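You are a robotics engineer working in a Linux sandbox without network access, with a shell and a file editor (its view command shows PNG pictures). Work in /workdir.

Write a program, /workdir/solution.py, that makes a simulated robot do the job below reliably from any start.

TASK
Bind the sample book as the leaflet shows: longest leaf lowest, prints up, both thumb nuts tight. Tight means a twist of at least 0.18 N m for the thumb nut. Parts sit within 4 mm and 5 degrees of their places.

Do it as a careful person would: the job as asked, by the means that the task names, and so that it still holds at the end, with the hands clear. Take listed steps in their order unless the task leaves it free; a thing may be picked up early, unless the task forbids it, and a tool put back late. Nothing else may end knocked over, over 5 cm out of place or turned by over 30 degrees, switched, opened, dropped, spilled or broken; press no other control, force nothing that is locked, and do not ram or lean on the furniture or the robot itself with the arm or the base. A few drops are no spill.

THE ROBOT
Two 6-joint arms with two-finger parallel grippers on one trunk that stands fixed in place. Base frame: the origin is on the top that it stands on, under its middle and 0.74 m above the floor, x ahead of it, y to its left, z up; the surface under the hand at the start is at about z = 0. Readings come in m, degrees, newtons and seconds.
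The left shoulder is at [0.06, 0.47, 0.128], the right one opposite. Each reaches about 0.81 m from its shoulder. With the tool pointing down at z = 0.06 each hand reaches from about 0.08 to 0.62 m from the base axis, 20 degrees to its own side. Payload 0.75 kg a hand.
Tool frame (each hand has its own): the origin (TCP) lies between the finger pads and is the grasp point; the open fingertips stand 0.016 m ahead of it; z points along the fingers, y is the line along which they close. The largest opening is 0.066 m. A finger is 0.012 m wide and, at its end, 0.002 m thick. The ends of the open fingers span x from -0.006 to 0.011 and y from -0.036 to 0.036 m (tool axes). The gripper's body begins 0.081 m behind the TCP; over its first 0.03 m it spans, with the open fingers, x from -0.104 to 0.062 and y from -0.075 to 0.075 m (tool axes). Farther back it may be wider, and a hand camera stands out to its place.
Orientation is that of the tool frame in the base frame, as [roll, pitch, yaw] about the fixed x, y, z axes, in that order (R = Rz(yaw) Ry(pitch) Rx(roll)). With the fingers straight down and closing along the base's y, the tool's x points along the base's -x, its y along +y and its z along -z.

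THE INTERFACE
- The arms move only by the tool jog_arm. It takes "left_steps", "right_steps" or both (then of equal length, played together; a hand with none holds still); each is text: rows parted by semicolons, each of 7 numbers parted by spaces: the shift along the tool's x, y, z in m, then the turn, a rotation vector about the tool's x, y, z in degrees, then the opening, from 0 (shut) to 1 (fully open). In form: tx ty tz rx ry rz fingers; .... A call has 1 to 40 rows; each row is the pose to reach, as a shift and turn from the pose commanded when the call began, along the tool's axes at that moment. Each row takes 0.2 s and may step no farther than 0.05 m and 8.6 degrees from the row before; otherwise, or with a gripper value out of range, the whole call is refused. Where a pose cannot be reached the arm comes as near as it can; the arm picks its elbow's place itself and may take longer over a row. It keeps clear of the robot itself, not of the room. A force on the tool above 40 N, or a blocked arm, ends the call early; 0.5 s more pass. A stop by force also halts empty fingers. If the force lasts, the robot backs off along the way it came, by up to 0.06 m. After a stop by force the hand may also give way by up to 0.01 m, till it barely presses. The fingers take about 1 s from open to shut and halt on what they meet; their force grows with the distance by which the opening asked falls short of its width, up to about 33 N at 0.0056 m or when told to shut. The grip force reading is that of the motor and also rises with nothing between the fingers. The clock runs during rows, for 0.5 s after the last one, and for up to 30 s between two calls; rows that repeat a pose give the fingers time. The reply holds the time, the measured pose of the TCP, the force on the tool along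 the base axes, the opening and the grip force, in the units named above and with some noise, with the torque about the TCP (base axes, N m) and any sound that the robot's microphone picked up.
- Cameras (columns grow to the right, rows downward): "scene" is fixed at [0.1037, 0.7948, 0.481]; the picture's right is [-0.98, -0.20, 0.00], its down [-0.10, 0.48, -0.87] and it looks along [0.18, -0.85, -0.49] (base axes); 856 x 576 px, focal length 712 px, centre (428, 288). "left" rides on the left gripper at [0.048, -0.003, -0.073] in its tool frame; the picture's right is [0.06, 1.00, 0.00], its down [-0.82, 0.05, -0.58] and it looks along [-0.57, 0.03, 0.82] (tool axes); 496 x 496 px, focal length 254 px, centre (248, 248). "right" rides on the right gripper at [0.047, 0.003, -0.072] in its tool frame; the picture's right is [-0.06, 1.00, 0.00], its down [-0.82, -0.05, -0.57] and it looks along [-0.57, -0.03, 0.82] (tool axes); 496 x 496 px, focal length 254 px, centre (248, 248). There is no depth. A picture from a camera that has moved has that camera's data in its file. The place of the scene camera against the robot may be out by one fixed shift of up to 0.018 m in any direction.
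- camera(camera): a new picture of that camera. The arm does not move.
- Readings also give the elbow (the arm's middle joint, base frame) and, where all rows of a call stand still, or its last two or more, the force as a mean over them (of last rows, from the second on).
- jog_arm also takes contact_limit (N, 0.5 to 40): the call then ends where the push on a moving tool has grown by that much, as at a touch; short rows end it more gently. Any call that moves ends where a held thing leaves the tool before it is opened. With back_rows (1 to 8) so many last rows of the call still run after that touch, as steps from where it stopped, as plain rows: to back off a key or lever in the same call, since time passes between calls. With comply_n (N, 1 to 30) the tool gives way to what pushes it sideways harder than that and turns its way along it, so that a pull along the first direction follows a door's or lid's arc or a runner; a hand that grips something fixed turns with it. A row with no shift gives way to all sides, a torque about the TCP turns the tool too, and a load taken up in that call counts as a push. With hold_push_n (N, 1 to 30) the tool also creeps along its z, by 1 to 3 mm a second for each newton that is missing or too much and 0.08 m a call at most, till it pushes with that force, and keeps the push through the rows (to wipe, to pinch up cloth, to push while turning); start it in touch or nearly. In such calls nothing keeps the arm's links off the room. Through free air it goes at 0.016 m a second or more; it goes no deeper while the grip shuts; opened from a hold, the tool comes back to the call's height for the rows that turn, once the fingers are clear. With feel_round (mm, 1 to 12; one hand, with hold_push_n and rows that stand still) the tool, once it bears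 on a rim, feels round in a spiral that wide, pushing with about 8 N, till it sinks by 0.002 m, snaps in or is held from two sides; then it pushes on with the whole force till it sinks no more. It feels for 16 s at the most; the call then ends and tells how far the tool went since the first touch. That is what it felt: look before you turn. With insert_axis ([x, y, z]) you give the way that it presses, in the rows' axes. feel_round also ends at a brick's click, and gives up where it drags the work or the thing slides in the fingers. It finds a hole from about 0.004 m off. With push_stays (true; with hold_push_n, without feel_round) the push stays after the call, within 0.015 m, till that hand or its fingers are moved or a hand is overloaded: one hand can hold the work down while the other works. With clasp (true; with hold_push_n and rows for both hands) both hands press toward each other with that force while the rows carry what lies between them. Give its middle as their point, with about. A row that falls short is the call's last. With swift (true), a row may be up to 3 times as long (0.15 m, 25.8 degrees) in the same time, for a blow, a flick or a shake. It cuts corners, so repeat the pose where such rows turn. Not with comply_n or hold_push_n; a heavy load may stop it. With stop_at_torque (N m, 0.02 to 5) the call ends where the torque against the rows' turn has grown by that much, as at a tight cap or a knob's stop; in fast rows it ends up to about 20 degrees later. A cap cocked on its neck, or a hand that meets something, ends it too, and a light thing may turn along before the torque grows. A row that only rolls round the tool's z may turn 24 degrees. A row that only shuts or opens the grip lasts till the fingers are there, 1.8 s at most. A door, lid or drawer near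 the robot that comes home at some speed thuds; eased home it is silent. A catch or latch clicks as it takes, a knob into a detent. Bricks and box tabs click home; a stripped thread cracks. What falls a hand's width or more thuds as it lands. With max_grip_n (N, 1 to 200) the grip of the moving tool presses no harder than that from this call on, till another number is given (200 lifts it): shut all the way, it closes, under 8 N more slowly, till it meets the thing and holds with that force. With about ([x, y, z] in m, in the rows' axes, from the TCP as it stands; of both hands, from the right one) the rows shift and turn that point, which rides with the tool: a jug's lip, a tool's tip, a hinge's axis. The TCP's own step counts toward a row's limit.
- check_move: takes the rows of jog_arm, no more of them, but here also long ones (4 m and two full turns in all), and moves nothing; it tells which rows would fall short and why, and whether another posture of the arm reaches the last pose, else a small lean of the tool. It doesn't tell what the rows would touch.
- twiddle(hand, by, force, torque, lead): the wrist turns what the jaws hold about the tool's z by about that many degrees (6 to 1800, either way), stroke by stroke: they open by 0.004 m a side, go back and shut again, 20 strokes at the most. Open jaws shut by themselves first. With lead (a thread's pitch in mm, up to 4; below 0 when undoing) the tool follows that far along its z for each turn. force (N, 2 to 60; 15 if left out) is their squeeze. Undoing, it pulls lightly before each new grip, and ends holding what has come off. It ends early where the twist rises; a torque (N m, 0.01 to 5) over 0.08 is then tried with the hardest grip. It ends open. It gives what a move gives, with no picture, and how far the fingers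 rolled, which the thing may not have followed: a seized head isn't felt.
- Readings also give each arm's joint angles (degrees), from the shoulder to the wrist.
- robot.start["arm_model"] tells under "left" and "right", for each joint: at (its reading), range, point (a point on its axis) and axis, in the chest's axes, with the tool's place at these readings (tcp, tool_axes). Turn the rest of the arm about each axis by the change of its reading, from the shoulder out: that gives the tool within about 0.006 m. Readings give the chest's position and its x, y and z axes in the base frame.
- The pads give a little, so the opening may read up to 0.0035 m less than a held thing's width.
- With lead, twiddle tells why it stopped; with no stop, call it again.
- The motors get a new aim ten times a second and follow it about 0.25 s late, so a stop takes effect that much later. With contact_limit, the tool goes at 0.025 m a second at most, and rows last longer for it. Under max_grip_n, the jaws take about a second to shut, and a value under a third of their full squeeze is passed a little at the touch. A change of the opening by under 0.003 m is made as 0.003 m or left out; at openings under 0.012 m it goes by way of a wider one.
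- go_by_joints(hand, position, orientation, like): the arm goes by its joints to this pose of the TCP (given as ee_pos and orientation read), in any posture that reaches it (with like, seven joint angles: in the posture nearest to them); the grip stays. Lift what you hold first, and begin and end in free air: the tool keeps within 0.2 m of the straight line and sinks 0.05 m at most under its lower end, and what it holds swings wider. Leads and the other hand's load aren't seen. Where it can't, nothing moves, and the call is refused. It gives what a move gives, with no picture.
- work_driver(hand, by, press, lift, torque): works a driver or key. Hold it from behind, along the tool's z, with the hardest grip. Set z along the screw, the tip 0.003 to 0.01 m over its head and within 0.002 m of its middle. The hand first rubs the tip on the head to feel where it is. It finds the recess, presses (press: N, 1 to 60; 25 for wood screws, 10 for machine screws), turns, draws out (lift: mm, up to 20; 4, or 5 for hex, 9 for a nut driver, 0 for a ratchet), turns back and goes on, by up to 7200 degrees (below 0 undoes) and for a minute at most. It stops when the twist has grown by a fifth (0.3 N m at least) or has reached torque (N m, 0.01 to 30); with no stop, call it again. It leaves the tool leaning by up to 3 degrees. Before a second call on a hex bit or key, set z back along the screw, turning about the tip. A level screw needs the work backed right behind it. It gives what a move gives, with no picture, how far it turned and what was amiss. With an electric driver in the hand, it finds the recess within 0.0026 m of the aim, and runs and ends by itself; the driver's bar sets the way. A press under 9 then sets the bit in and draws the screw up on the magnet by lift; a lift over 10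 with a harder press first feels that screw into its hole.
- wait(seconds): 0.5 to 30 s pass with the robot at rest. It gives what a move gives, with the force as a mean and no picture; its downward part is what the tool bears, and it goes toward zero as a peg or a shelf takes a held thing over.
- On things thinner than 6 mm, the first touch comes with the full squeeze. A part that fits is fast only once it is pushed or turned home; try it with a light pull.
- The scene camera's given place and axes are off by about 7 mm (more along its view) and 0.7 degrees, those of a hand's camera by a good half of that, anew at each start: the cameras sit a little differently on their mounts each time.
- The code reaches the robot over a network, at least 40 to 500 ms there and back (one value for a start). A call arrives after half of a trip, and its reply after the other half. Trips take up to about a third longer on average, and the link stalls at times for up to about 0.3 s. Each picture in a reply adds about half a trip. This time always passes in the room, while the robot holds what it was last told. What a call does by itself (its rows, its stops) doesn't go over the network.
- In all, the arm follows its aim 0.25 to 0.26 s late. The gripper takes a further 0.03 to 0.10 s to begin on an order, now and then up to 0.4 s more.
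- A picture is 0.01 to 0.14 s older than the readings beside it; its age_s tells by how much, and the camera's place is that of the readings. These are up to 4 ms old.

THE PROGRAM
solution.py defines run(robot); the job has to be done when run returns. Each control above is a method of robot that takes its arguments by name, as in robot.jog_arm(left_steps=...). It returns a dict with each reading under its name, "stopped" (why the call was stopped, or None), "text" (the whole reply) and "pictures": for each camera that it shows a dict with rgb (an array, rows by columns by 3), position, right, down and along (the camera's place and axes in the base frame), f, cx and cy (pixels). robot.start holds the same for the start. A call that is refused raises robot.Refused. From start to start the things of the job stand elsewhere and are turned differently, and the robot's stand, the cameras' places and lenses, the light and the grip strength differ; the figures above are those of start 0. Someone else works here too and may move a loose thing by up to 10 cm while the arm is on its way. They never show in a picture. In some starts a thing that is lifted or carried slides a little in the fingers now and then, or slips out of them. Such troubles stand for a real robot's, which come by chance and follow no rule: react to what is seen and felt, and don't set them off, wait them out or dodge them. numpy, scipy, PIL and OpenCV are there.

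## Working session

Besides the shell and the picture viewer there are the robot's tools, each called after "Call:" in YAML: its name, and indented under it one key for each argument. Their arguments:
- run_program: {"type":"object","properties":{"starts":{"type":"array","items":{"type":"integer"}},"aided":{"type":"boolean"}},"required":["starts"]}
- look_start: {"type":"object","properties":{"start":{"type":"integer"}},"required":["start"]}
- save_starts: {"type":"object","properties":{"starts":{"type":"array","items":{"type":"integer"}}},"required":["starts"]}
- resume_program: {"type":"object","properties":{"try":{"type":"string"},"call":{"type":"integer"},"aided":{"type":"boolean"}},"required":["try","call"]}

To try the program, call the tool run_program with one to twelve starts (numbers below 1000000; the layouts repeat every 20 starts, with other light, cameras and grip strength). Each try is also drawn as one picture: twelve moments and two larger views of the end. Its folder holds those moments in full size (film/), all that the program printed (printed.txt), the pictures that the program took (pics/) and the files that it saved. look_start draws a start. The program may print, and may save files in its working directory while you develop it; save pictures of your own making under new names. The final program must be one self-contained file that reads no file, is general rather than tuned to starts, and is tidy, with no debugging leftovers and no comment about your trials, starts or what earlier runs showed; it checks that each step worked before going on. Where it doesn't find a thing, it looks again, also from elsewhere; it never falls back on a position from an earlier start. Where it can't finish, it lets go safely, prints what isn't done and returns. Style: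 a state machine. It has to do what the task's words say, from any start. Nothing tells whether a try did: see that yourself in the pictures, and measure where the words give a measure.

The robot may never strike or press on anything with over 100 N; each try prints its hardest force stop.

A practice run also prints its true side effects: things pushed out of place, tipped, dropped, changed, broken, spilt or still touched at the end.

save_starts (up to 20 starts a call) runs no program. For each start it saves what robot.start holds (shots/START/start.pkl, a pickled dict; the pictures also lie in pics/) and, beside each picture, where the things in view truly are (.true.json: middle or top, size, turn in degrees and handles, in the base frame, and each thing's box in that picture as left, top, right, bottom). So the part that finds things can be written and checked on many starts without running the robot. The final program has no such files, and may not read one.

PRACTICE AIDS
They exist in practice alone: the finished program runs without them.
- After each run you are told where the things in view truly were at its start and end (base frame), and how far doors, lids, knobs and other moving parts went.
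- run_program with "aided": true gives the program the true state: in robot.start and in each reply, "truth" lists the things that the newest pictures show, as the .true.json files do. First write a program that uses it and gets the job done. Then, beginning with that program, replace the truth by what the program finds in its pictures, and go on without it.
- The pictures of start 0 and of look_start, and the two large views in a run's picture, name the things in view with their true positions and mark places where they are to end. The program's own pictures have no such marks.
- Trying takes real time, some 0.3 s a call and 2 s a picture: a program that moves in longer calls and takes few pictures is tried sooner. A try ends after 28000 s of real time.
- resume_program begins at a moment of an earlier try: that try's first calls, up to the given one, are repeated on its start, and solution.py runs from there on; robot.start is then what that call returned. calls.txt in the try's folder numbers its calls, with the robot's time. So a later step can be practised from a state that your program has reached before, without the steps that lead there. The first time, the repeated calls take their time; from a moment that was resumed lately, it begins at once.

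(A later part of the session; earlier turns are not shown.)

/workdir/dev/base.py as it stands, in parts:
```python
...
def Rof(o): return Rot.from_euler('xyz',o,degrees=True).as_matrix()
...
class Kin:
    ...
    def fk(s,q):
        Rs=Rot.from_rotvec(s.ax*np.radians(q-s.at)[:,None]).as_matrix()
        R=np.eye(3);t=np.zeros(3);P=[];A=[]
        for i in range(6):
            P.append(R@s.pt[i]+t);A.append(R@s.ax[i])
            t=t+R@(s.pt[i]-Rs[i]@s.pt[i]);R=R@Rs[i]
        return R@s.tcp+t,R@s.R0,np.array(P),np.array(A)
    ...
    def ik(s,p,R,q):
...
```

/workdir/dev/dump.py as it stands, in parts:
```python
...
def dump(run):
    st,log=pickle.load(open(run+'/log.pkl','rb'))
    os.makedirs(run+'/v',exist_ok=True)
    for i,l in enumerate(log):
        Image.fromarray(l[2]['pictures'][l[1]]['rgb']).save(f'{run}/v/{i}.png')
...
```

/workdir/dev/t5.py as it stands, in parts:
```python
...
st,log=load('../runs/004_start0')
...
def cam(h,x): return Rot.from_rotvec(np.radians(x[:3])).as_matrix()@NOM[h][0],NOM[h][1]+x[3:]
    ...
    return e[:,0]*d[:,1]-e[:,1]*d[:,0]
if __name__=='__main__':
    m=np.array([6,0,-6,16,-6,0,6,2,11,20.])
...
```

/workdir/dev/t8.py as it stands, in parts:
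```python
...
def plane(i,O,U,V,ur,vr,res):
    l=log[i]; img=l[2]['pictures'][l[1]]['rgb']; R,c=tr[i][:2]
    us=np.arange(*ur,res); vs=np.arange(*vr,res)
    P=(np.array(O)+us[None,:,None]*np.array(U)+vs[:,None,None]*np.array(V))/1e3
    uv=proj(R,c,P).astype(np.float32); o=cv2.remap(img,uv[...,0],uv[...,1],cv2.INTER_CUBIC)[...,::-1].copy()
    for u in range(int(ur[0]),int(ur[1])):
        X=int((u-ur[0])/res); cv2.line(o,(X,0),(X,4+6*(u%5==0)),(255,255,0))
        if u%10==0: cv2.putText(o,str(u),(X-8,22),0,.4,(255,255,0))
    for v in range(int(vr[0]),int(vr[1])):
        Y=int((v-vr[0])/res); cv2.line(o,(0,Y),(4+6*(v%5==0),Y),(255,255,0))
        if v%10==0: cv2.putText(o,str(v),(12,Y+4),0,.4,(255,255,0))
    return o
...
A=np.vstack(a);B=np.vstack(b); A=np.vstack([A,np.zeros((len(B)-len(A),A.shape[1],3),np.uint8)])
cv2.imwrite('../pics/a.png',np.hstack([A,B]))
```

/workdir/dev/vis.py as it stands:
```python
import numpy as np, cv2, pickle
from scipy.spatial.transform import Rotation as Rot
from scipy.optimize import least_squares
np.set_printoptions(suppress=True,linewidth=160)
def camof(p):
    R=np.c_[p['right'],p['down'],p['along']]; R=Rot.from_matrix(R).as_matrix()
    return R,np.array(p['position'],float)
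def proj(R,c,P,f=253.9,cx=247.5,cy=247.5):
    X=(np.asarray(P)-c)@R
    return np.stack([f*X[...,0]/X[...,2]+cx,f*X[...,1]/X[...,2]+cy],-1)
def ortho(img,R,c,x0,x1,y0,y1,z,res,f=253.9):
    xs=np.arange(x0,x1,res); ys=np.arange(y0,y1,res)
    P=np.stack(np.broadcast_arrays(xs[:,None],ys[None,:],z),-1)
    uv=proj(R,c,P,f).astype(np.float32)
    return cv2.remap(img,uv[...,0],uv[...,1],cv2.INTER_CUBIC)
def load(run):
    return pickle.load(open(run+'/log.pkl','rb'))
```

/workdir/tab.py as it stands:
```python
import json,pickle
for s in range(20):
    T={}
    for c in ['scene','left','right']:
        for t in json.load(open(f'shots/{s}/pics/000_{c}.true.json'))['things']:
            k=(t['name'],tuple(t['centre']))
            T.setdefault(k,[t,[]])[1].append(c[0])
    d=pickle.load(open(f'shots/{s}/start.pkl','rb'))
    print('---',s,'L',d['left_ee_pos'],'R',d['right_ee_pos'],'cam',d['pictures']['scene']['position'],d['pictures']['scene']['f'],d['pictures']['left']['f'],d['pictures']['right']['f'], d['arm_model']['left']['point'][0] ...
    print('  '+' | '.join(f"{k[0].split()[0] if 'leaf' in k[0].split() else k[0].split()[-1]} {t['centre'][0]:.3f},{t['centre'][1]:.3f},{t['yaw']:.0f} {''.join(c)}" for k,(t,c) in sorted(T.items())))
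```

View /workdir/pics/a.png

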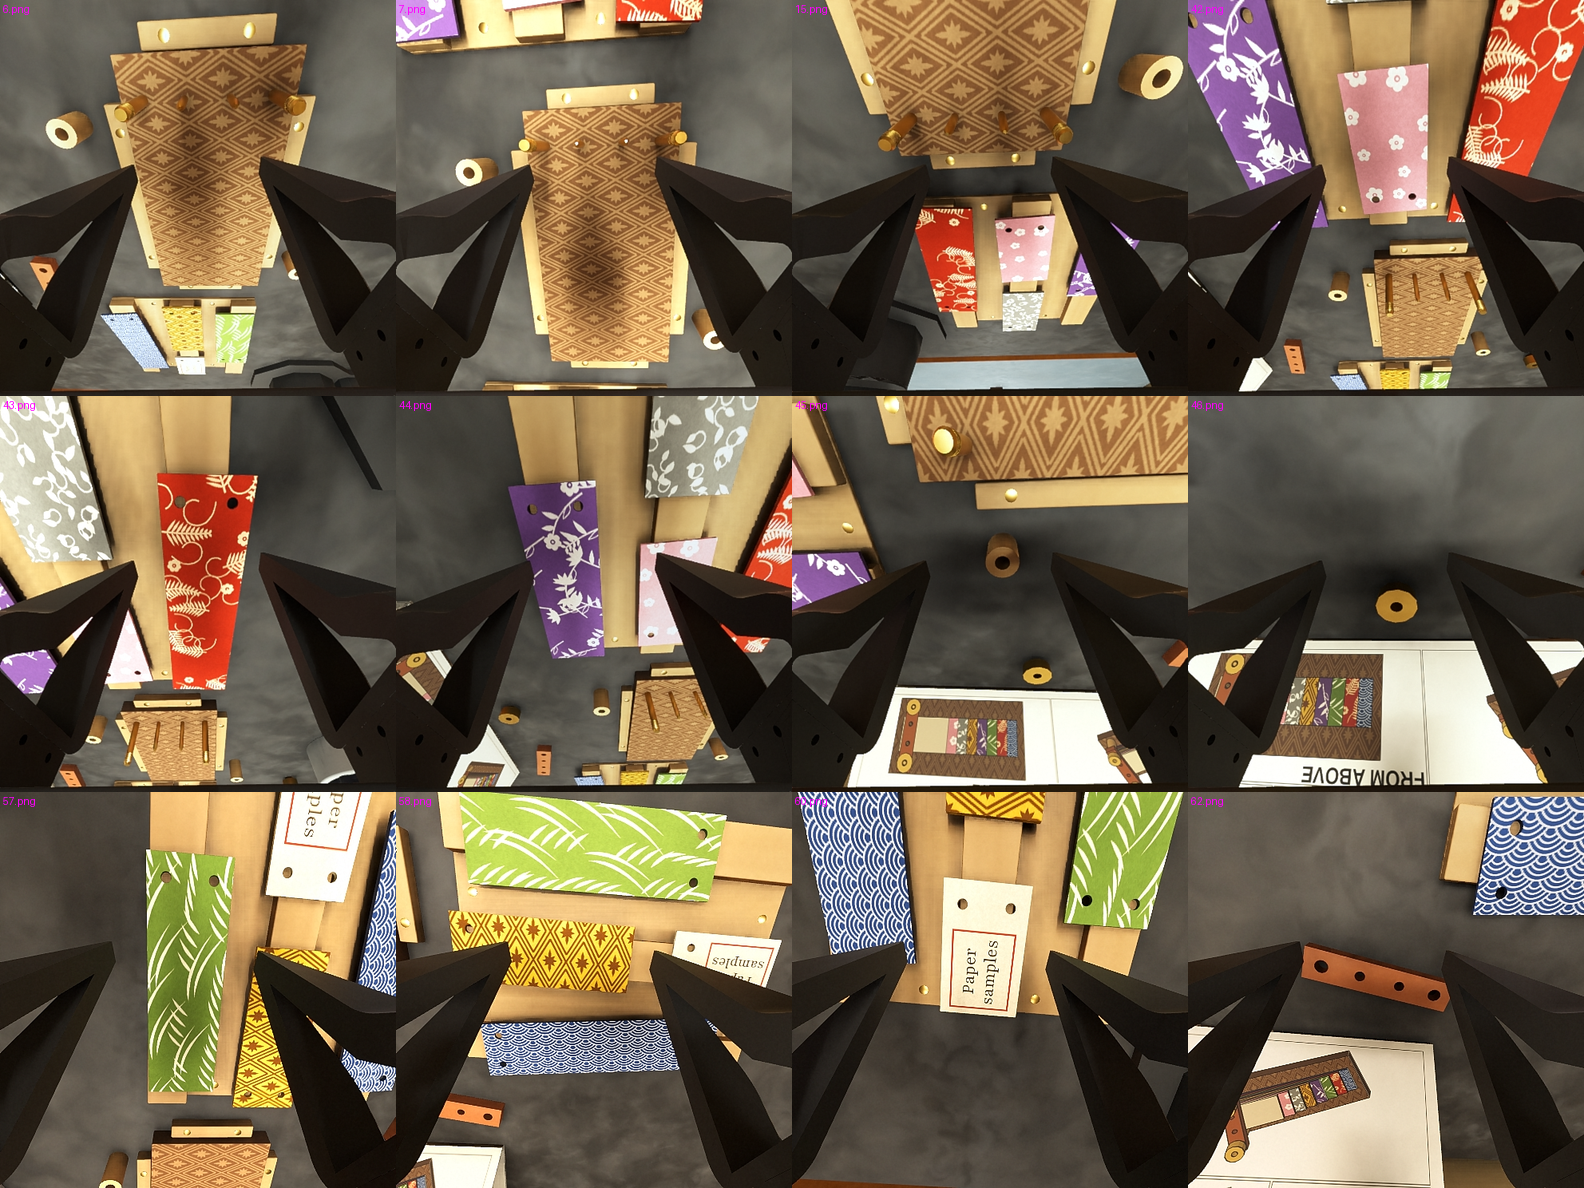

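```bash
cd /workdir; python3 -c "
import json
d=json.load(open('shots/0/pics/000_scene.true.json'))
for k,v in d.items():
    if k!='things': print(k,v)
for t in d['things']: print(t)
"; cat > dev/g1.py <<'E'
from lat import *
from base import Kin,Rof,J
import t5
FM=np.array([6,-0.12,-3.94,17.35,-22.77,5.22,5.75,2.42,14.48,19.25])
def grav(k,q):
    p,R,P,A=k.fk(q)
    pts=[(P[1]+P[2])/2,(P[2]+P[4])/2,P[4]+(p-P[4])*.5]; ms=[.8,.9,.9]; first=[1,2,5]
    t=np.zeros(6)
    for c,m,f in zip(pts,ms,first):
        for i in range(f+1): t[i]+=A[i]@np.cross(c-P[i],[0,0,-9.8*m])
    return t
def predict(k,x,q,h):
    p,R,_,_=k.fk(q+x[:6]+x[15:21]*grav(k,q)); p=p+x[12:15]/1e3
    Rm,cm=t5.cam(h,x[6:12]); return R@Rm,p+R@cm/1e3
run='../runs/004_start0'; st,log=load(run); tr=pickle.load(open(run+'/true.pkl','rb')); out={}
for h in ['right','left']:
    k=Kin(st['arm_model'][h]); idx=[i for i,l in enumerate(log) if l[1]==h]
    Q={i:k.ik(np.array(log[i][3][h+'_ee_pos']),Rof(log[i][3][h+'_orientation']),np.array(log[i][3][h+'_joint angles'])[J]) for i in idx}
    good=[i for i in idx if i in tr and tr[i][2]>.55 and log[i][0]=='book']
    sig=np.r_[[2]*6,[.3]*3,[3]*3,[3,3,3],[.01,.2,.3,.5,.5,.01]]; x0=np.zeros(21)
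    def f(x):
        r=[(x-x0)/sig]
        for i in good:
            R,c=predict(k,x,Q[i],h)
            r+=[Rot.from_matrix(R@tr[i][0].T).as_rotvec(degrees=True)/.1,(c-tr[i][1])*1e3/.4]
        return np.concatenate(r)
    s=least_squares(f,x0); print(h,s.x.round(2),s.fun[21:].std())
    for i in idx: out[i]=predict(k,s.x,Q[i],h); print(i,log[i][0],(out[i][1]*1e3).round(0),end=' | ')
pickle.dump(out,open(run+'/pred.pkl','wb'))
E
cd dev; export OMP_NUM_THREADS=1 OPENBLAS_NUM_THREADS=1; python3 g1.py
```

```text
time_s 0.0
{'name': 'blue wave leaf', 'centre': [0.376, 0.269, 0.016], 'size': [0.212, 0.054, 0.003], 'yaw': -84.0, 'tilt': 0, 'foot_top_z': [0.014, 0.017], 'box': [218, 342, 325, 475]}
{'name': 'red fern leaf', 'centre': [0.211, -0.283, 0.016], 'size': [0.194, 0.054, 0.003], 'yaw': -93.0, 'tilt': 0, 'foot_top_z': [0.014, 0.017], 'box': [466, 184, 511, 233]}
{'name': 'green grass leaf', 'centre': [0.22, 0.249, 0.016], 'size': [0.176, 0.054, 0.003], 'yaw': 91.0, 'tilt': 0, 'foot_top_z': [0.014, 0.017], 'box': [383, 354, 464, 468]}
{'name': 'purple vine leaf', 'centre': [0.378, -0.266, 0.016], 'size': [0.158, 0.054, 0.003], 'yaw': -89.0, 'tilt': 0, 'foot_top_z': [0.014, 0.017], 'box': [367, 185, 418, 225]}
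{'name': 'yellow lozenge leaf', 'centre': [0.295, 0.215, 0.016], 'size': [0.14, 0.054, 0.003], 'yaw': -90.0, 'tilt': 0, 'foot_top_z': [0.014, 0.017], 'box': [322, 340, 404, 423]}
{'name': 'grey scroll leaf', 'centre': [0.295, -0.395, 0.016], 'size': [0.122, 0.054, 0.003], 'yaw': -90.0, 'tilt': 0, 'foot_top_z': [0.014, 0.017], 'box': [434, 167, 474, 194]}
{'name': 'pink blossom leaf', 'centre': [0.292, -0.253, 0.016], 'size': [0.104, 0.054, 0.003], 'yaw': 93.0, 'tilt': 0, 'foot_top_z': [0.014, 0.017], 'box': [423, 197, 462, 225]}
{'name': 'cream title leaf', 'centre': [0.295, 0.361, 0.016], 'size': [0.086, 0.054, 0.003], 'yaw': -90.0, 'tilt': 0, 'foot_top_z': [0.014, 0.017], 'box': [279, 437, 365, 512]}
{'name': 'binding bar', 'centre': [0.466, 0.114, 0.005], 'size': [0.024, 0.112, 0.01], 'yaw': 170.0, 'tilt': 0, 'foot_top_z': [0.0, 0.01], 'box': [222, 297, 288, 351]}
{'name': 'spacer collar', 'centre': [0.354, -0.095, 0.012], 'size': [0.02, 0.02, 0.025], 'yaw': 103.0, 'tilt': 0, 'foot_top_z': [0.0, 0.025], 'box': [376, 241, 390, 262]}
{'name': 'spacer collar', 'centre': [0.162, 0.059, 0.012], 'size': [0.02, 0.02, 0.025], 'yaw': -29.0, 'tilt': 0, 'foot_top_z': [0.0, 0.025], 'box': [494, 305, 510, 330]}
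{'name': 'thumb nut', 'centre': [0.483, -0.061, 0.007], 'size': [0.028, 0.028, 0.014], 'yaw': 174.0, 'tilt': 0, 'foot_top_z': [0.0, 0.014], 'box': [283, 250, 303, 265]}
{'name': 'sample book back', 'centre': [0.255, -0.02, 0.028], 'size': [0.236, 0.116, 0.057], 'yaw': -90.0, 'tilt': 0, 'foot_top_z': [0.0, 0.057], 'box': [377, 221, 492, 339]}
{'name': 'sample book leaflet', 'centre': [0.622, -0.043, 0.133], 'size': [0.42, 0.193, 0.265], 'yaw': -90.0, 'tilt': 0, 'foot_top_z': [0.0, 0.265], 'box': [20, 48, 309, 344]}
right [ 0.34  0.35  0.43 -1.64  0.99  0.    0.2   0.04 -0.01  5.59  1.36 -7.92  2.39  1.2   0.62 -0.    0.   -0.18 -0.12 -0.17  0.  ] 0.9319554453227353
0 book [ 278. -147.  343.] | 1 book [279. -48. 292.] | 2 book [ 281. -274.  292.] | 3 book [ 244. -264.  294.] | 4 book [ 253. -155.  242.] | 5 book [ 256. -132.  186.] | 6 book [ 256. -132.  160.] | 7 book [ 254. -108.  171.] | 8 book [ 255. -170.  152.] | 9 book [ 281. -158.  152.] | 10 book [ 297. -125.  151.] | 11 book [ 253. -171.  157.] | 12 book [ 230. -155.  157.] | 13 book [ 227. -117.  155.] | 14 book [246. -79. 154.] | 15 book [263. -75. 149.] | 16 book [ 205. -109.  154.] | 17 book [ 254. -145.  157.] | 18 step [ 255. -144.  158.] | 19 step [ 257. -144.  157.] | 20 step [ 259. -144.  158.] | 21 step [ 259. -144.  158.] | 22 step [ 259. -144.  158.] | 23 step [ 257. -143.  158.] | 24 step [ 256. -143.  158.] | 25 step [ 254. -142.  157.] | 26 step [ 255. -139.  157.] | 27 step [ 255. -139.  157.] | 28 step [ 255. -139.  157.] | 29 step [ 254. -141.  154.] | 30 step [ 254. -141.  155.] | 31 step [ 253. -142.  155.] | 32 step [ 254. -143.  155.] | 33 step [ 254. -143.  155.] | 34 step [ 254. -142.  155.] | 35 step [ 254. -142.  154.] | 36 grip [ 253. -145.  157.] | 37 grip [ 253. -145.  158.] | 38 grip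 [ 253. -145.  158.] | 39 grip [ 253. -145.  158.] | 40 grip [ 253. -145.  158.] | 41 grip [ 253. -145.  158.] | 42 leaf [ 293. -304.  157.] | 43 leaf [ 210. -386.  142.] | 44 leaf [ 355. -354.  157.] | 45 collar [301. -95. 133.] | 46 nut [398. -59. 120.] | left [ -0.21  -0.01  -1.6   -1.13  -1.7    2.21  -0.21   0.07  -0.09  -1.48   5.33   2.68 -11.78  -0.25  -0.26   0.     0.08   0.27  -0.23  -0.23   0.  ] 0.7069660655014002
47 book [273. 252. 329.] | 48 book [274. 100. 278.] | 49 book [240. -37. 235.] | 50 book [248. -71. 185.] | 51 book [ 249. -100.  155.] | 52 book [248. -89. 145.] | 53 book [250. -88. 145.] | 54 book [205. -42. 142.] | 55 book [252.   2. 142.] | 56 book [251. -18. 110.] | 57 leaf [216. 292. 160.] | 58 leaf [270. 251. 181.] | 59 leaf [291. 179. 152.] | 60 leaf [290. 351. 154.] | 61 leaf [368. 203. 153.] | 62 bar [402. 115. 143.] | 63 collar [124.  54. 137.] | 
```

```bash
cd /workdir/dev; cat > g2.py <<'E'
from vis import *
run='../runs/004_start0'; st,log=load(run); tr=pickle.load(open(run+'/true.pkl','rb')); pr=pickle.load(open(run+'/pred.pkl','rb'))
def plane(i,O,yaw,ur,vr,res,true=False):
    l=log[i]; img=l[2]['pictures'][l[1]]['rgb']; R,c=(tr if true else pr)[i][:2]
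    a=np.radians(yaw); U=[np.cos(a),np.sin(a),0]; V=[np.sin(a),-np.cos(a),0]
    us=np.arange(*ur,res); vs=np.arange(*vr,res)
    P=(np.array(O)+us[None,:,None]*np.array(U)+vs[:,None,None]*np.array(V))/1e3
    uv=proj(R,c,P).astype(np.float32); o=cv2.remap(img,uv[...,0],uv[...,1],cv2.INTER_CUBIC)[...,::-1].copy()
    for u in range(int(ur[0]),int(ur[1])):
        X=int((u-ur[0])/res); cv2.line(o,(X,0),(X,4+6*(u%5==0)),(255,255,0))
        if u%10==0: cv2.putText(o,str(u),(X-8,22),0,.4,(255,255,0))
    for v in range(int(vr[0]),int(vr[1])):
        Y=int((v-vr[0])/res); cv2.line(o,(0,Y),(4+6*(v%5==0),Y),(255,255,0))
        if v%10==0: cv2.putText(o,str(v),(12,Y+4),0,.4,(255,255,0))
    return o
def pack(L,W=1600):
    o=np.zeros((2000,W,3),np.uint8); x=y=h=0
    for a in L:
        if x+a.shape[1]>W: x=0;y+=h;h=0
        o[y:y+a.shape[0],x:x+a.shape[1]]=a; x+=a.shape[1]+4; h=max(h,a.shape[0]+4)
    return o[:y+h]
if __name__=='__main__':
    L=[plane(60,[295,361,17],-90,(-55,55),(-35,35),.15),plane(57,[220,249,17],91,(50,100),(-35,35),.15),plane(44,[378,-266,17],-89,(45,95),(-35,35),.15),
       plane(62,[466,114,10],80,(-65,65),(-25,25),.15),plane(45,[354,-95,25],0,(-20,20),(-20,20),.15),plane(46,[483,-61,14],0,(-25,25),(-25,25),.15),plane(15,[162,59,25],0,(-20,20),(-20,20),.15),plane(15,[354,-95,25],0,(-20,20),(-20,20),.15)]
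    cv2.imwrite('../pics/a.png',pack(L))
E
python3 g2.py
```

```text
(no output)
```

View /workdir/pics/a.png

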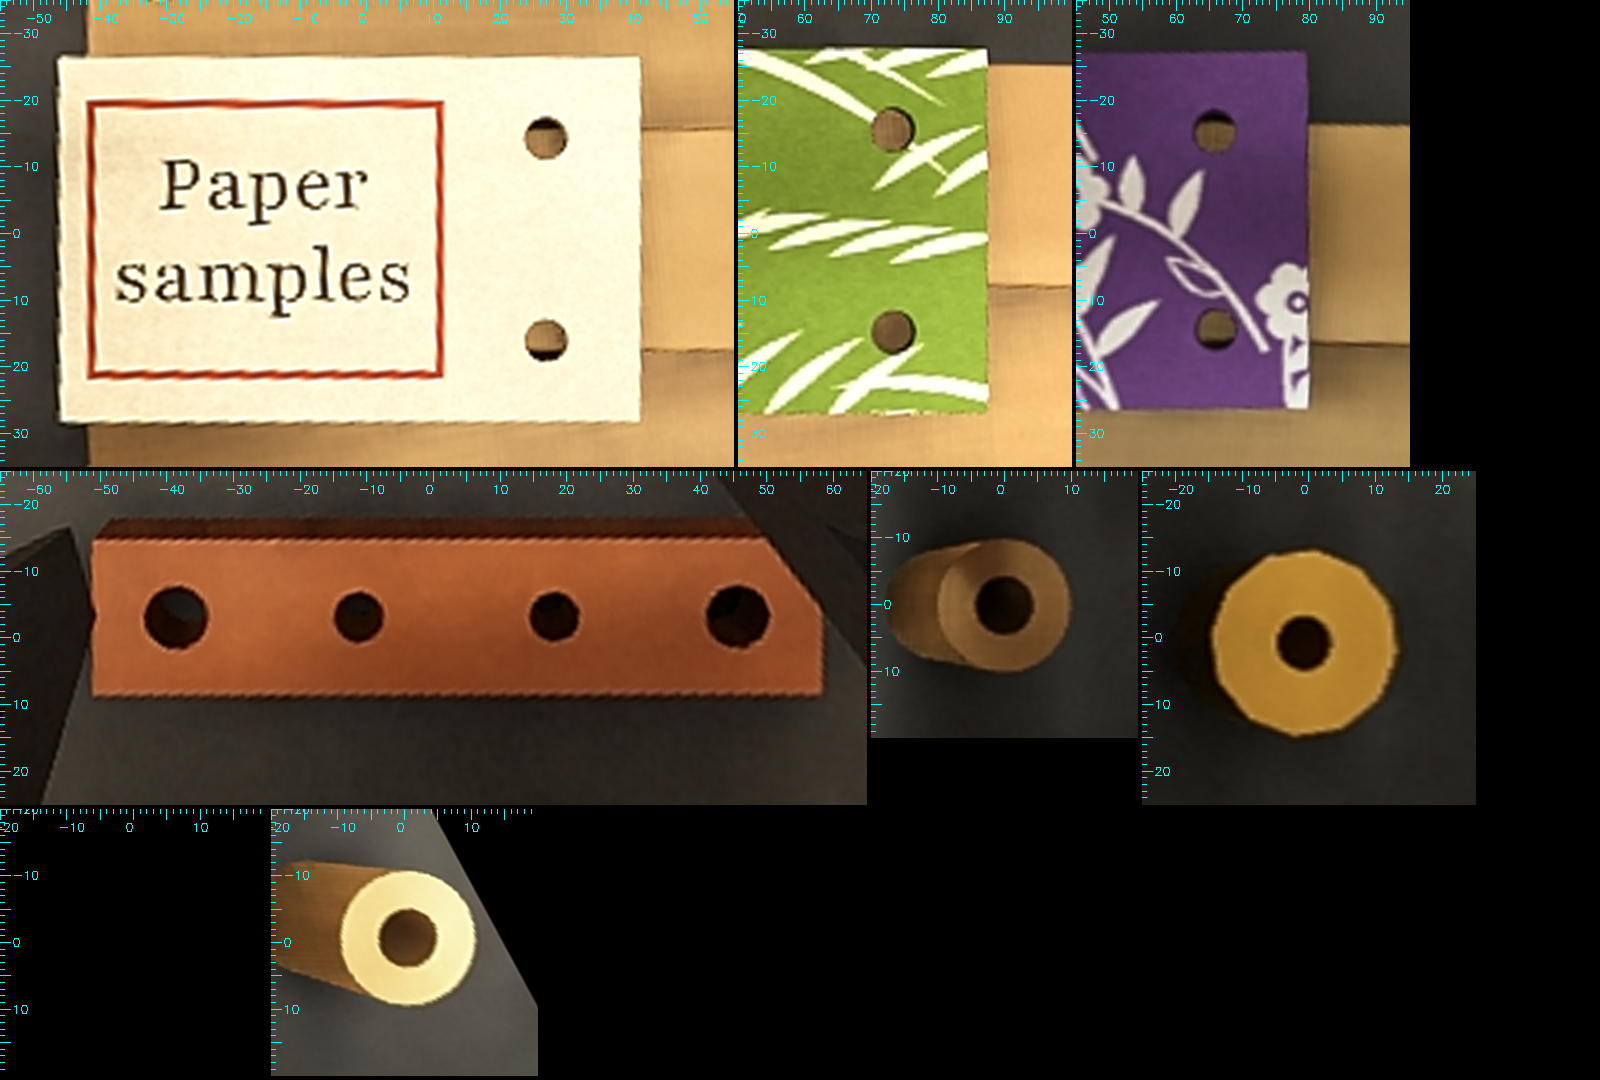

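```bash
cd /workdir/dev; cat > g3.py <<'E'
from g2 import *
L=[]
ids=(6,7,8,10,12,14,15,16,51,52,55,56)
for (x,z) in((-43,56),(43,56),(-15,43),(15,43)):
    for i in ids:
        o=plane(i,[255+x,-112,z],0,(-6.5,6.5),(-6.5,6.5),.1,True); cv2.drawMarker(o,(65,65),(255,0,0),cv2.MARKER_CROSS,8); cv2.circle(o,(65,65),40 if z>50 else 25,(255,0,0)); L.append(o)
cv2.imwrite('../pics/a.png',pack(L,1610))
for i in ids: print(i,(tr[i][1]*1e3-[255,-112,0]).round(0))
E
python3 g3.py
```

```text
6 [  1. -20. 160.]
7 [ -1.   4. 171.]
8 [ -1. -58. 151.]
10 [ 42. -13. 151.]
12 [-25. -43. 156.]
14 [ -9.  33. 154.]
15 [  8.  37. 148.]
16 [-50.   3. 154.]
51 [ -6.  12. 155.]
52 [ -6.  23. 145.]
55 [ -3. 114. 143.]
56 [ -4.  94. 110.]
```

View /workdir/pics/a.png

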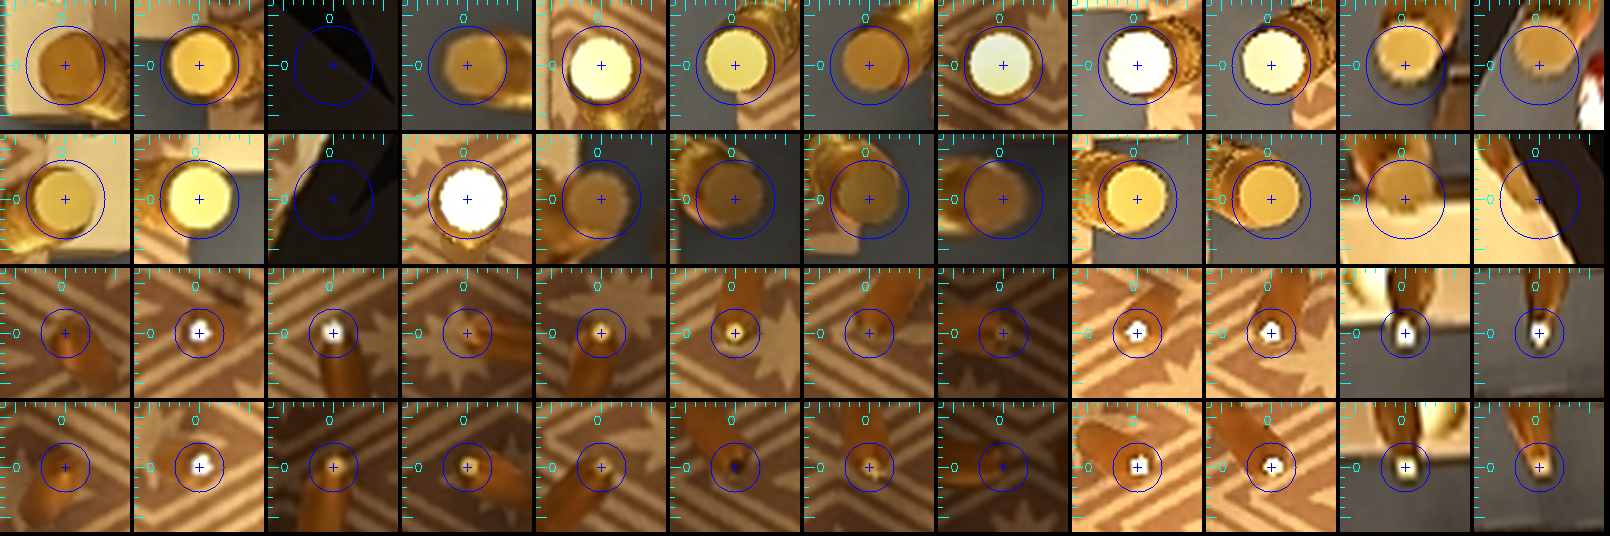

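```bash
cd /workdir/dev; cat > g4.py <<'E'
from g2 import *
L=[]
ids=(4,5,6,7,8,9,10,11,12,13,14,15,16,50,51,52,54,55)
for z in(25,23):
    for i in ids:
        o=plane(i,[354,-95,z],0,(-13,13),(-13,13),.15,True); cv2.drawMarker(o,(87,87),(255,0,0),cv2.MARKER_CROSS,8); cv2.circle(o,(87,87),67,(255,0,0)); L.append(o)
for i,yy in((55,-1),(56,-1),(11,1),(15,1)):
    l=log[i]; img=l[2]['pictures'][l[1]]['rgb']; R,c=tr[i][:2]
    us=np.arange(-50,-5,.1); vs=np.arange(62,5,-.1)
    P=(np.array([255,-112,0])+us[None,:,None]*np.array([1,0,0])+vs[:,None,None]*np.array([0,0,1]))/1e3
    uv=proj(R,c,P).astype(np.float32); o=cv2.remap(img,uv[...,0],uv[...,1],cv2.INTER_CUBIC)[...,::-1].copy()[:, :380]
    for z in range(10,62,5): cv2.putText(o,'-%d'%z,(0,int((62-z)*10)+4),0,.4,(255,255,0))
    L.append(o)
cv2.imwrite('../pics/a.png',pack(L,1610))
E
python3 g4.py
```

```text
(no output)
```

View /workdir/pics/a.png

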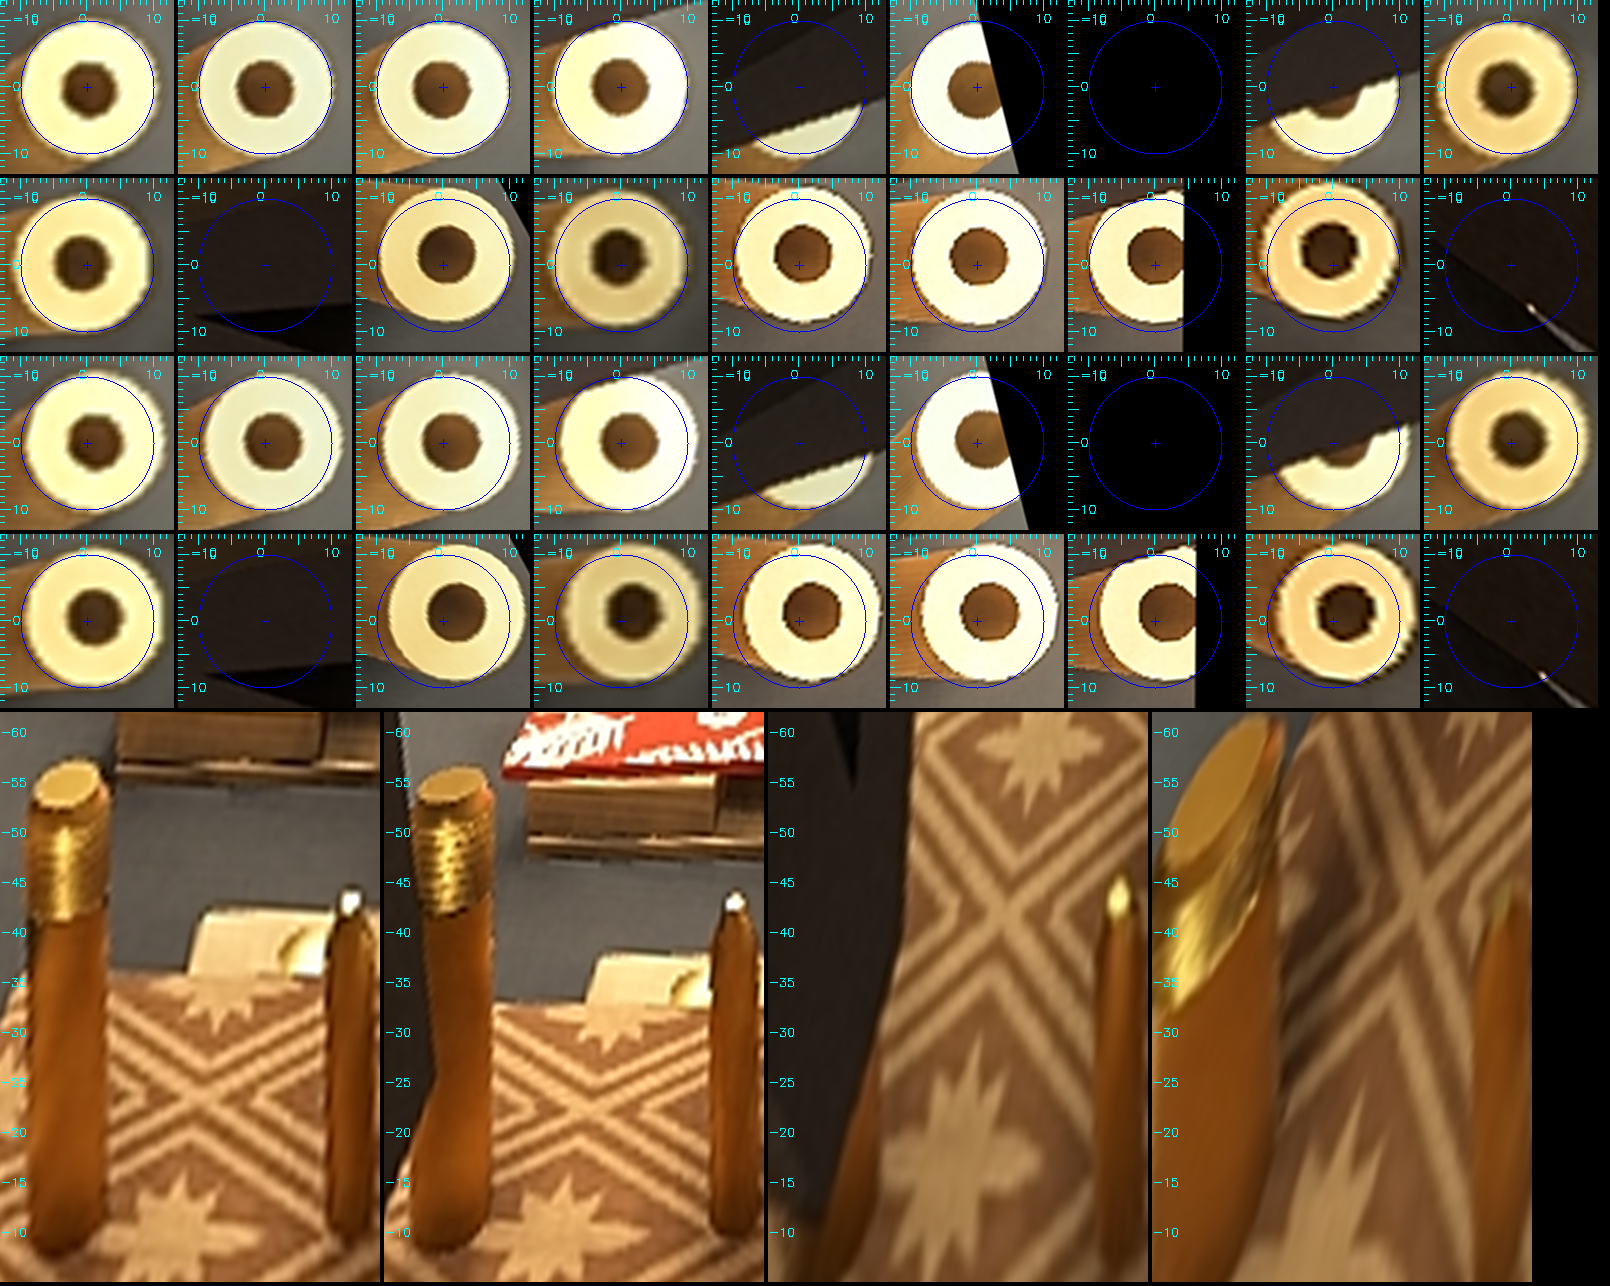

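```bash
cd /workdir/dev; python3 -c "
import pickle,numpy as np
L,HK,CO=pickle.load(open('lat.pkl','rb'))
o=np.argsort(-abs(np.array(CO)))
print(L,len(HK)); print([(HK[i][0],HK[i][1],round(float(CO[i]),3)) for i in o[:40]]); print(np.cumsum(np.array(CO)[o]**2)[[9,15,19,24,29,39]]/np.sum(np.array(CO)**2))
d=pickle.load(open('../shots/3/start.pkl','rb'))
print(d.keys()); print(d['arm_model']); p=d['pictures']['left']; print({k:v for k,v in p.items() if k!='rgb'})
print([ (pickle.load(open(f'../shots/{s}/start.pkl','rb'))['pictures']['left']['f'],pickle.load(open(f'../shots/{s}/start.pkl','rb'))['chest position']) for s in range(20)])
"; python3 ../tab.py | grep -v '^---' | cut -c1-700 | sed 's/ [slr]\+ |/ |/g' | head -20
```

```text
[45.62316111 26.18913116 12.99641987 14.89113622] 92
[(7, 7, -0.139), (2, 2, 0.119), (8, 8, 0.105), (6, 6, 0.103), (3, 5, -0.087), (4, 4, -0.078), (1, 3, 0.075), (9, 9, -0.072), (3, 1, 0.072), (5, 3, -0.053), (9, 5, 0.043), (3, 7, -0.033), (6, 4, 0.033), (7, 5, 0.033), (9, 7, 0.032), (6, 8, -0.03), (1, 9, 0.029), (10, 2, -0.028), (13, 3, -0.027), (7, 9, 0.025), (11, 7, 0.025), (5, 5, -0.024), (1, 7, 0.024), (6, 2, 0.024), (8, 6, -0.023), (0, 2, 0.022), (8, 2, -0.021), (11, 5, 0.021), (8, 10, -0.02), (5, 9, 0.017), (15, 1, 0.017), (3, 3, -0.017), (10, 8, -0.017), (0, 6, 0.017), (4, 8, -0.016), (14, 4, -0.016), (15, 3, -0.015), (2, 0, 0.015), (14, 0, 0.014), (5, 11, 0.014)]
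[0.81413268 0.87989235 0.90765062 0.93394147 0.95331414 0.97615785]
dict_keys(['stopped', 'text', 'time_s', 'left_ee_pos', 'left_orientation', 'left_ft_force', 'left_wrist_torque', 'left_gripper_width', 'left_finger_force', 'left_joint angles', 'left_elbow', 'right_ee_pos', 'right_orientation', 'right_ft_force', 'right_wrist_torque', 'right_gripper_width', 'right_finger_force', 'right_joint angles', 'right_elbow', 'chest position', 'chest axes', 'pictures', 'arm_model'])
{'left': {'at': [64.41, 44.37, 0.0, 24.46, 0.09, 112.2, 64.07], 'range': [[-175.0, 175.0], [-104.0, 70.0], [0.0, 0.0], [2.0, 178.0], [-175.0, 175.0], [-105.0, 126.0], [-175.0, 175.0]], 'point': [[0.06, 0.47, -0.048], [0.06, 0.47, 0.0], [0.06, 0.47, 0.0], [0.169, 0.2424, 0.1728], [0.2496, 0.0742, 0.2451], [0.2898, -0.0099, 0.2812], [0.2889, -0.0083, 0.1764]], 'axis': [[0.0, 0.0, -1.0], [0.9019, 0.4319, 0.0], [0.0, 0.0, 0.0], [0.9019, 0.4319, 0.0], [-0.4028, 0.8411, -0.3611], [0.9022, 0.4314, -0.0015], [0.0091, -0.0155, 0.9998]], 'slides': [False, False, False, False, False, False, False], 'tcp': [0.2881, -0.0068, 0.0815], 'tool_axes': [[-0.9999, 0.0057, 0.0084], [0.0058, 0.9999, 0.0154], [-0.0083, 0.0155, -0.9998]]}, 'right': {'at': [36.55, -8.17, 0.0, 79.01, -0.17, 110.02, 36.38], 'range': [[-175.0, 175.0], [-104.0, 70.0], [0.0, 0.0], [2.0, 178.0], [-175.0, 175.0], [-105.0, 126.0], [-175.0, 175.0]], 'point': [[0.06, -0.47, -0.048], [0.06, -0.47, 0.0], [0.06, -0.47, 0.0], [0.0731, -0.4603, 0.3055], [0.2249, -0.3478, 0.3711], [0.3008, -0.2915, 0.4039], [0.2997, -0.2927, 0.2992]], 'axis': [[0.0, 0.0, 1.0], [-0.5955, 0.8033, 0.0], [0.0, 0.0, 0.0], [-0.5955, 0.8033, 0.0], [0.7589, 0.5626, 0.3281], [-0.5948, 0.8039, -0.0027], [-0.0105, -0.0111, -0.9999]], 'slides': [False, False, False, False, False, False, False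], 'tcp': [0.2987, -0.2937, 0.2042], 'tool_axes': [[-1.0, -0.0012, 0.0097], [-0.0013, 0.9999, -0.0111], [-0.0097, -0.0111, -0.9999]]}}
{'position': array([ 0.2418, -0.0103,  0.2828]), 'right': array([-0.0545,  0.9984,  0.0163]), 'down': array([0.822 , 0.0356, 0.5683]), 'along': array([ 0.5668,  0.0444, -0.8226]), 'f': 253.9, 'cx': 248.0, 'cy': 248.0, 'age_s': 0.029}
[(253.9, [0.0001, 0.0001, 0.1279]), (253.9, [-0.0, 0.0001, 0.1281]), (253.9, [0.0001, 0.0001, 0.1278]), (253.9, [0.0002, 0.0001, 0.1281]), (253.9, [0.0001, -0.0002, 0.1281]), (253.9, [0.0001, -0.0, 0.128]), (253.9, [-0.0001, -0.0, 0.1282]), (253.9, [0.0001, -0.0001, 0.1281]), (253.9, [0.0002, 0.0, 0.128]), (253.9, [-0.0001, -0.0002, 0.1281]), (253.9, [-0.0, 0.0001, 0.1281]), (253.9, [0.0001, 0.0001, 0.1281]), (253.9, [0.0, 0.0, 0.1281]), (253.9, [-0.0001, -0.0001, 0.1279]), (253.9, [-0.0001, -0.0, 0.1279]), (253.9, [0.0002, 0.0, 0.1282]), (253.9, [-0.0001, -0.0003, 0.128]), (253.9, [-0.0001, -0.0, 0.1281]), (253.9, [-0.0, -0.0, 0.1278]), (253.9, [-0.0001, -0.0001, 0.128])]Traceback (most recent call last):
  File "/workdir/dev/../tab.py", line 5, in <module>
    for t in json.load(open(f'shots/{s}/pics/000_{c}.true.json'))['things']:
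                       ~~~~^^^^^^^^^^^^^^^^^^^^^^^^^^^^^^^^^^^^^
FileNotFoundError: [Errno 2] No such file or directory: 'shots/0/pics/000_scene.true.json'
```

```bash
cd /workdir; cat > dev/tab2.py <<'E'
import json,pickle
for s in range(20):
    T={}
    for c in ['scene','left','right']:
        for t in json.load(open(f'/workdir/shots/{s}/pics/000_{c}.true.json'))['things']:
            T[(t['name'],tuple(t['centre']))]=t
    print(s,' '.join(f"{k[0].split()[-1]}:{t['centre'][0]*1e3:.0f},{t['centre'][1]*1e3:.0f}"+(f",{t['yaw']:.0f}" if 'bar' in k[0] else '') for k,t in sorted(T.items()) if 'leaf' not in k[0].split()))
E
python3 dev/tab2.py; python3 - <<'E'
import json
for s in (0,2,3,7,11):
    T={}
    for c in ['scene','left','right']:
        for t in json.load(open(f'/workdir/shots/{s}/pics/000_{c}.true.json'))['things']:
            T[t['name']]=t
    B=T['sample book back']['centre']
    print(s,' '.join(f"{k.split()[0]}:{(t['centre'][0]-B[0])*1e3:.0f},{(t['centre'][1]-B[1])*1e3:.0f},{t['yaw']:.0f}" for k,t in sorted(T.items()) if 'leaf' in k.split()))
E
```

```text
0 bar:466,114,170 back:255,-20 leaflet:622,-43 collar:162,59 collar:354,-95 nut:483,-61
1 bar:427,-46,0 back:255,-20 leaflet:607,71 collar:58,-267 collar:344,-85 nut:139,-75 nut:349,89
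2 bar:142,-109,154 back:255,-70 leaflet:614,-46 collar:393,-129 collar:471,-173 nut:35,97 nut:57,-68
3 bar:484,-108,28 back:305,-70 leaflet:652,-153 collar:120,-262 collar:401,-157 nut:206,-150 nut:497,81
4 bar:392,53,17 back:255,-20 leaflet:619,-3 collar:436,-96 nut:125,273 nut:138,86
5 bar:346,-79,54 leaflet:545,61 collar:91,-8 collar:339,-164 nut:307,57 nut:367,-497
6 bar:450,-54,137 back:305,-70 leaflet:657,-85 collar:181,176 collar:501,25 nut:456,55 nut:479,-182
7 bar:498,91,-170 back:305,30 leaflet:640,13 collar:169,149 collar:438,-78 nut:417,104 nut:569,282
8 bar:418,-33,-170 back:305,30 leaflet:659,-65 collar:80,95 collar:516,-112 nut:199,80 nut:401,58
9 bar:408,33,176 back:205,-20 collar:35,100 collar:108,-80 nut:35,-168 nut:92,54
10 bar:373,-56,161 back:205,30 leaflet:547,-2 collar:400,167 collar:401,114 nut:321,34 nut:325,134
11 bar:443,4,20 back:255,-70 leaflet:614,-138 collar:379,42 collar:464,-301 nut:369,-100 nut:507,153
12 bar:502,-73,31 back:305,80 leaflet:660,113 collar:415,94 collar:444,27 nut:187,55 nut:427,173
13 bar:108,-72,-1 back:255,30 leaflet:594,-16 collar:129,-167 collar:435,127 nut:378,147 nut:455,-271
14 bar:368,98,29 back:255,80 leaflet:600,29 collar:147,-39 collar:392,11 nut:150,95 nut:464,163
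15 bar:381,29,-155 back:255,-20 leaflet:610,-44 collar:169,-55 collar:453,-122 nut:140,-106 nut:462,13
16 bar:504,285,1 back:305,30 leaflet:657,81 collar:211,182 collar:415,-85 nut:458,12
17 bar:501,216,-179 back:305,30 leaflet:671,-8 collar:182,-86 collar:529,-32 nut:407,-16 nut:408,66
18 bar:326,9,-17 back:205,30 leaflet:549,4 collar:312,98 collar:405,-3 nut:413,119 nut:510,-252
19 bar:360,-46,17 back:255,-70 leaflet:602,-105 collar:453,-233 collar:482,-348 nut:108,78 nut:459,47
0 blue:121,289,-84 cream:40,381,-90 green:-35,269,91 grey:40,-375,-90 pink:37,-233,93 purple:123,-246,-89 red:-44,-263,-93 yellow:40,235,-90
2 blue:119,291,-86 cream:35,382,-89 green:-35,295,90 grey:36,-359,-91 pink:37,-220,91 purple:120,-284,-96 red:-45,-265,-90 yellow:40,235,-90
3 blue:125,275,-90 cream:40,381,-90 green:-46,257,90 grey:40,-375,-90 pink:40,-228,90 purple:116,-284,-87 red:-45,-265,-90 yellow:35,247,-89
7 blue:125,275,-90 cream:41,379,-92 green:-44,286,85 grey:35,-390,-88 pink:38,-236,89 purple:124,-277,-90 red:-44,-269,-87 yellow:41,244,-94
11 blue:117,285,-88 cream:40,381,-90 green:-40,263,95 grey:40,-364,-89 pink:38,-232,89 purple:131,-242,-89 red:-45,-265,-90 yellow:40,235,-90
```

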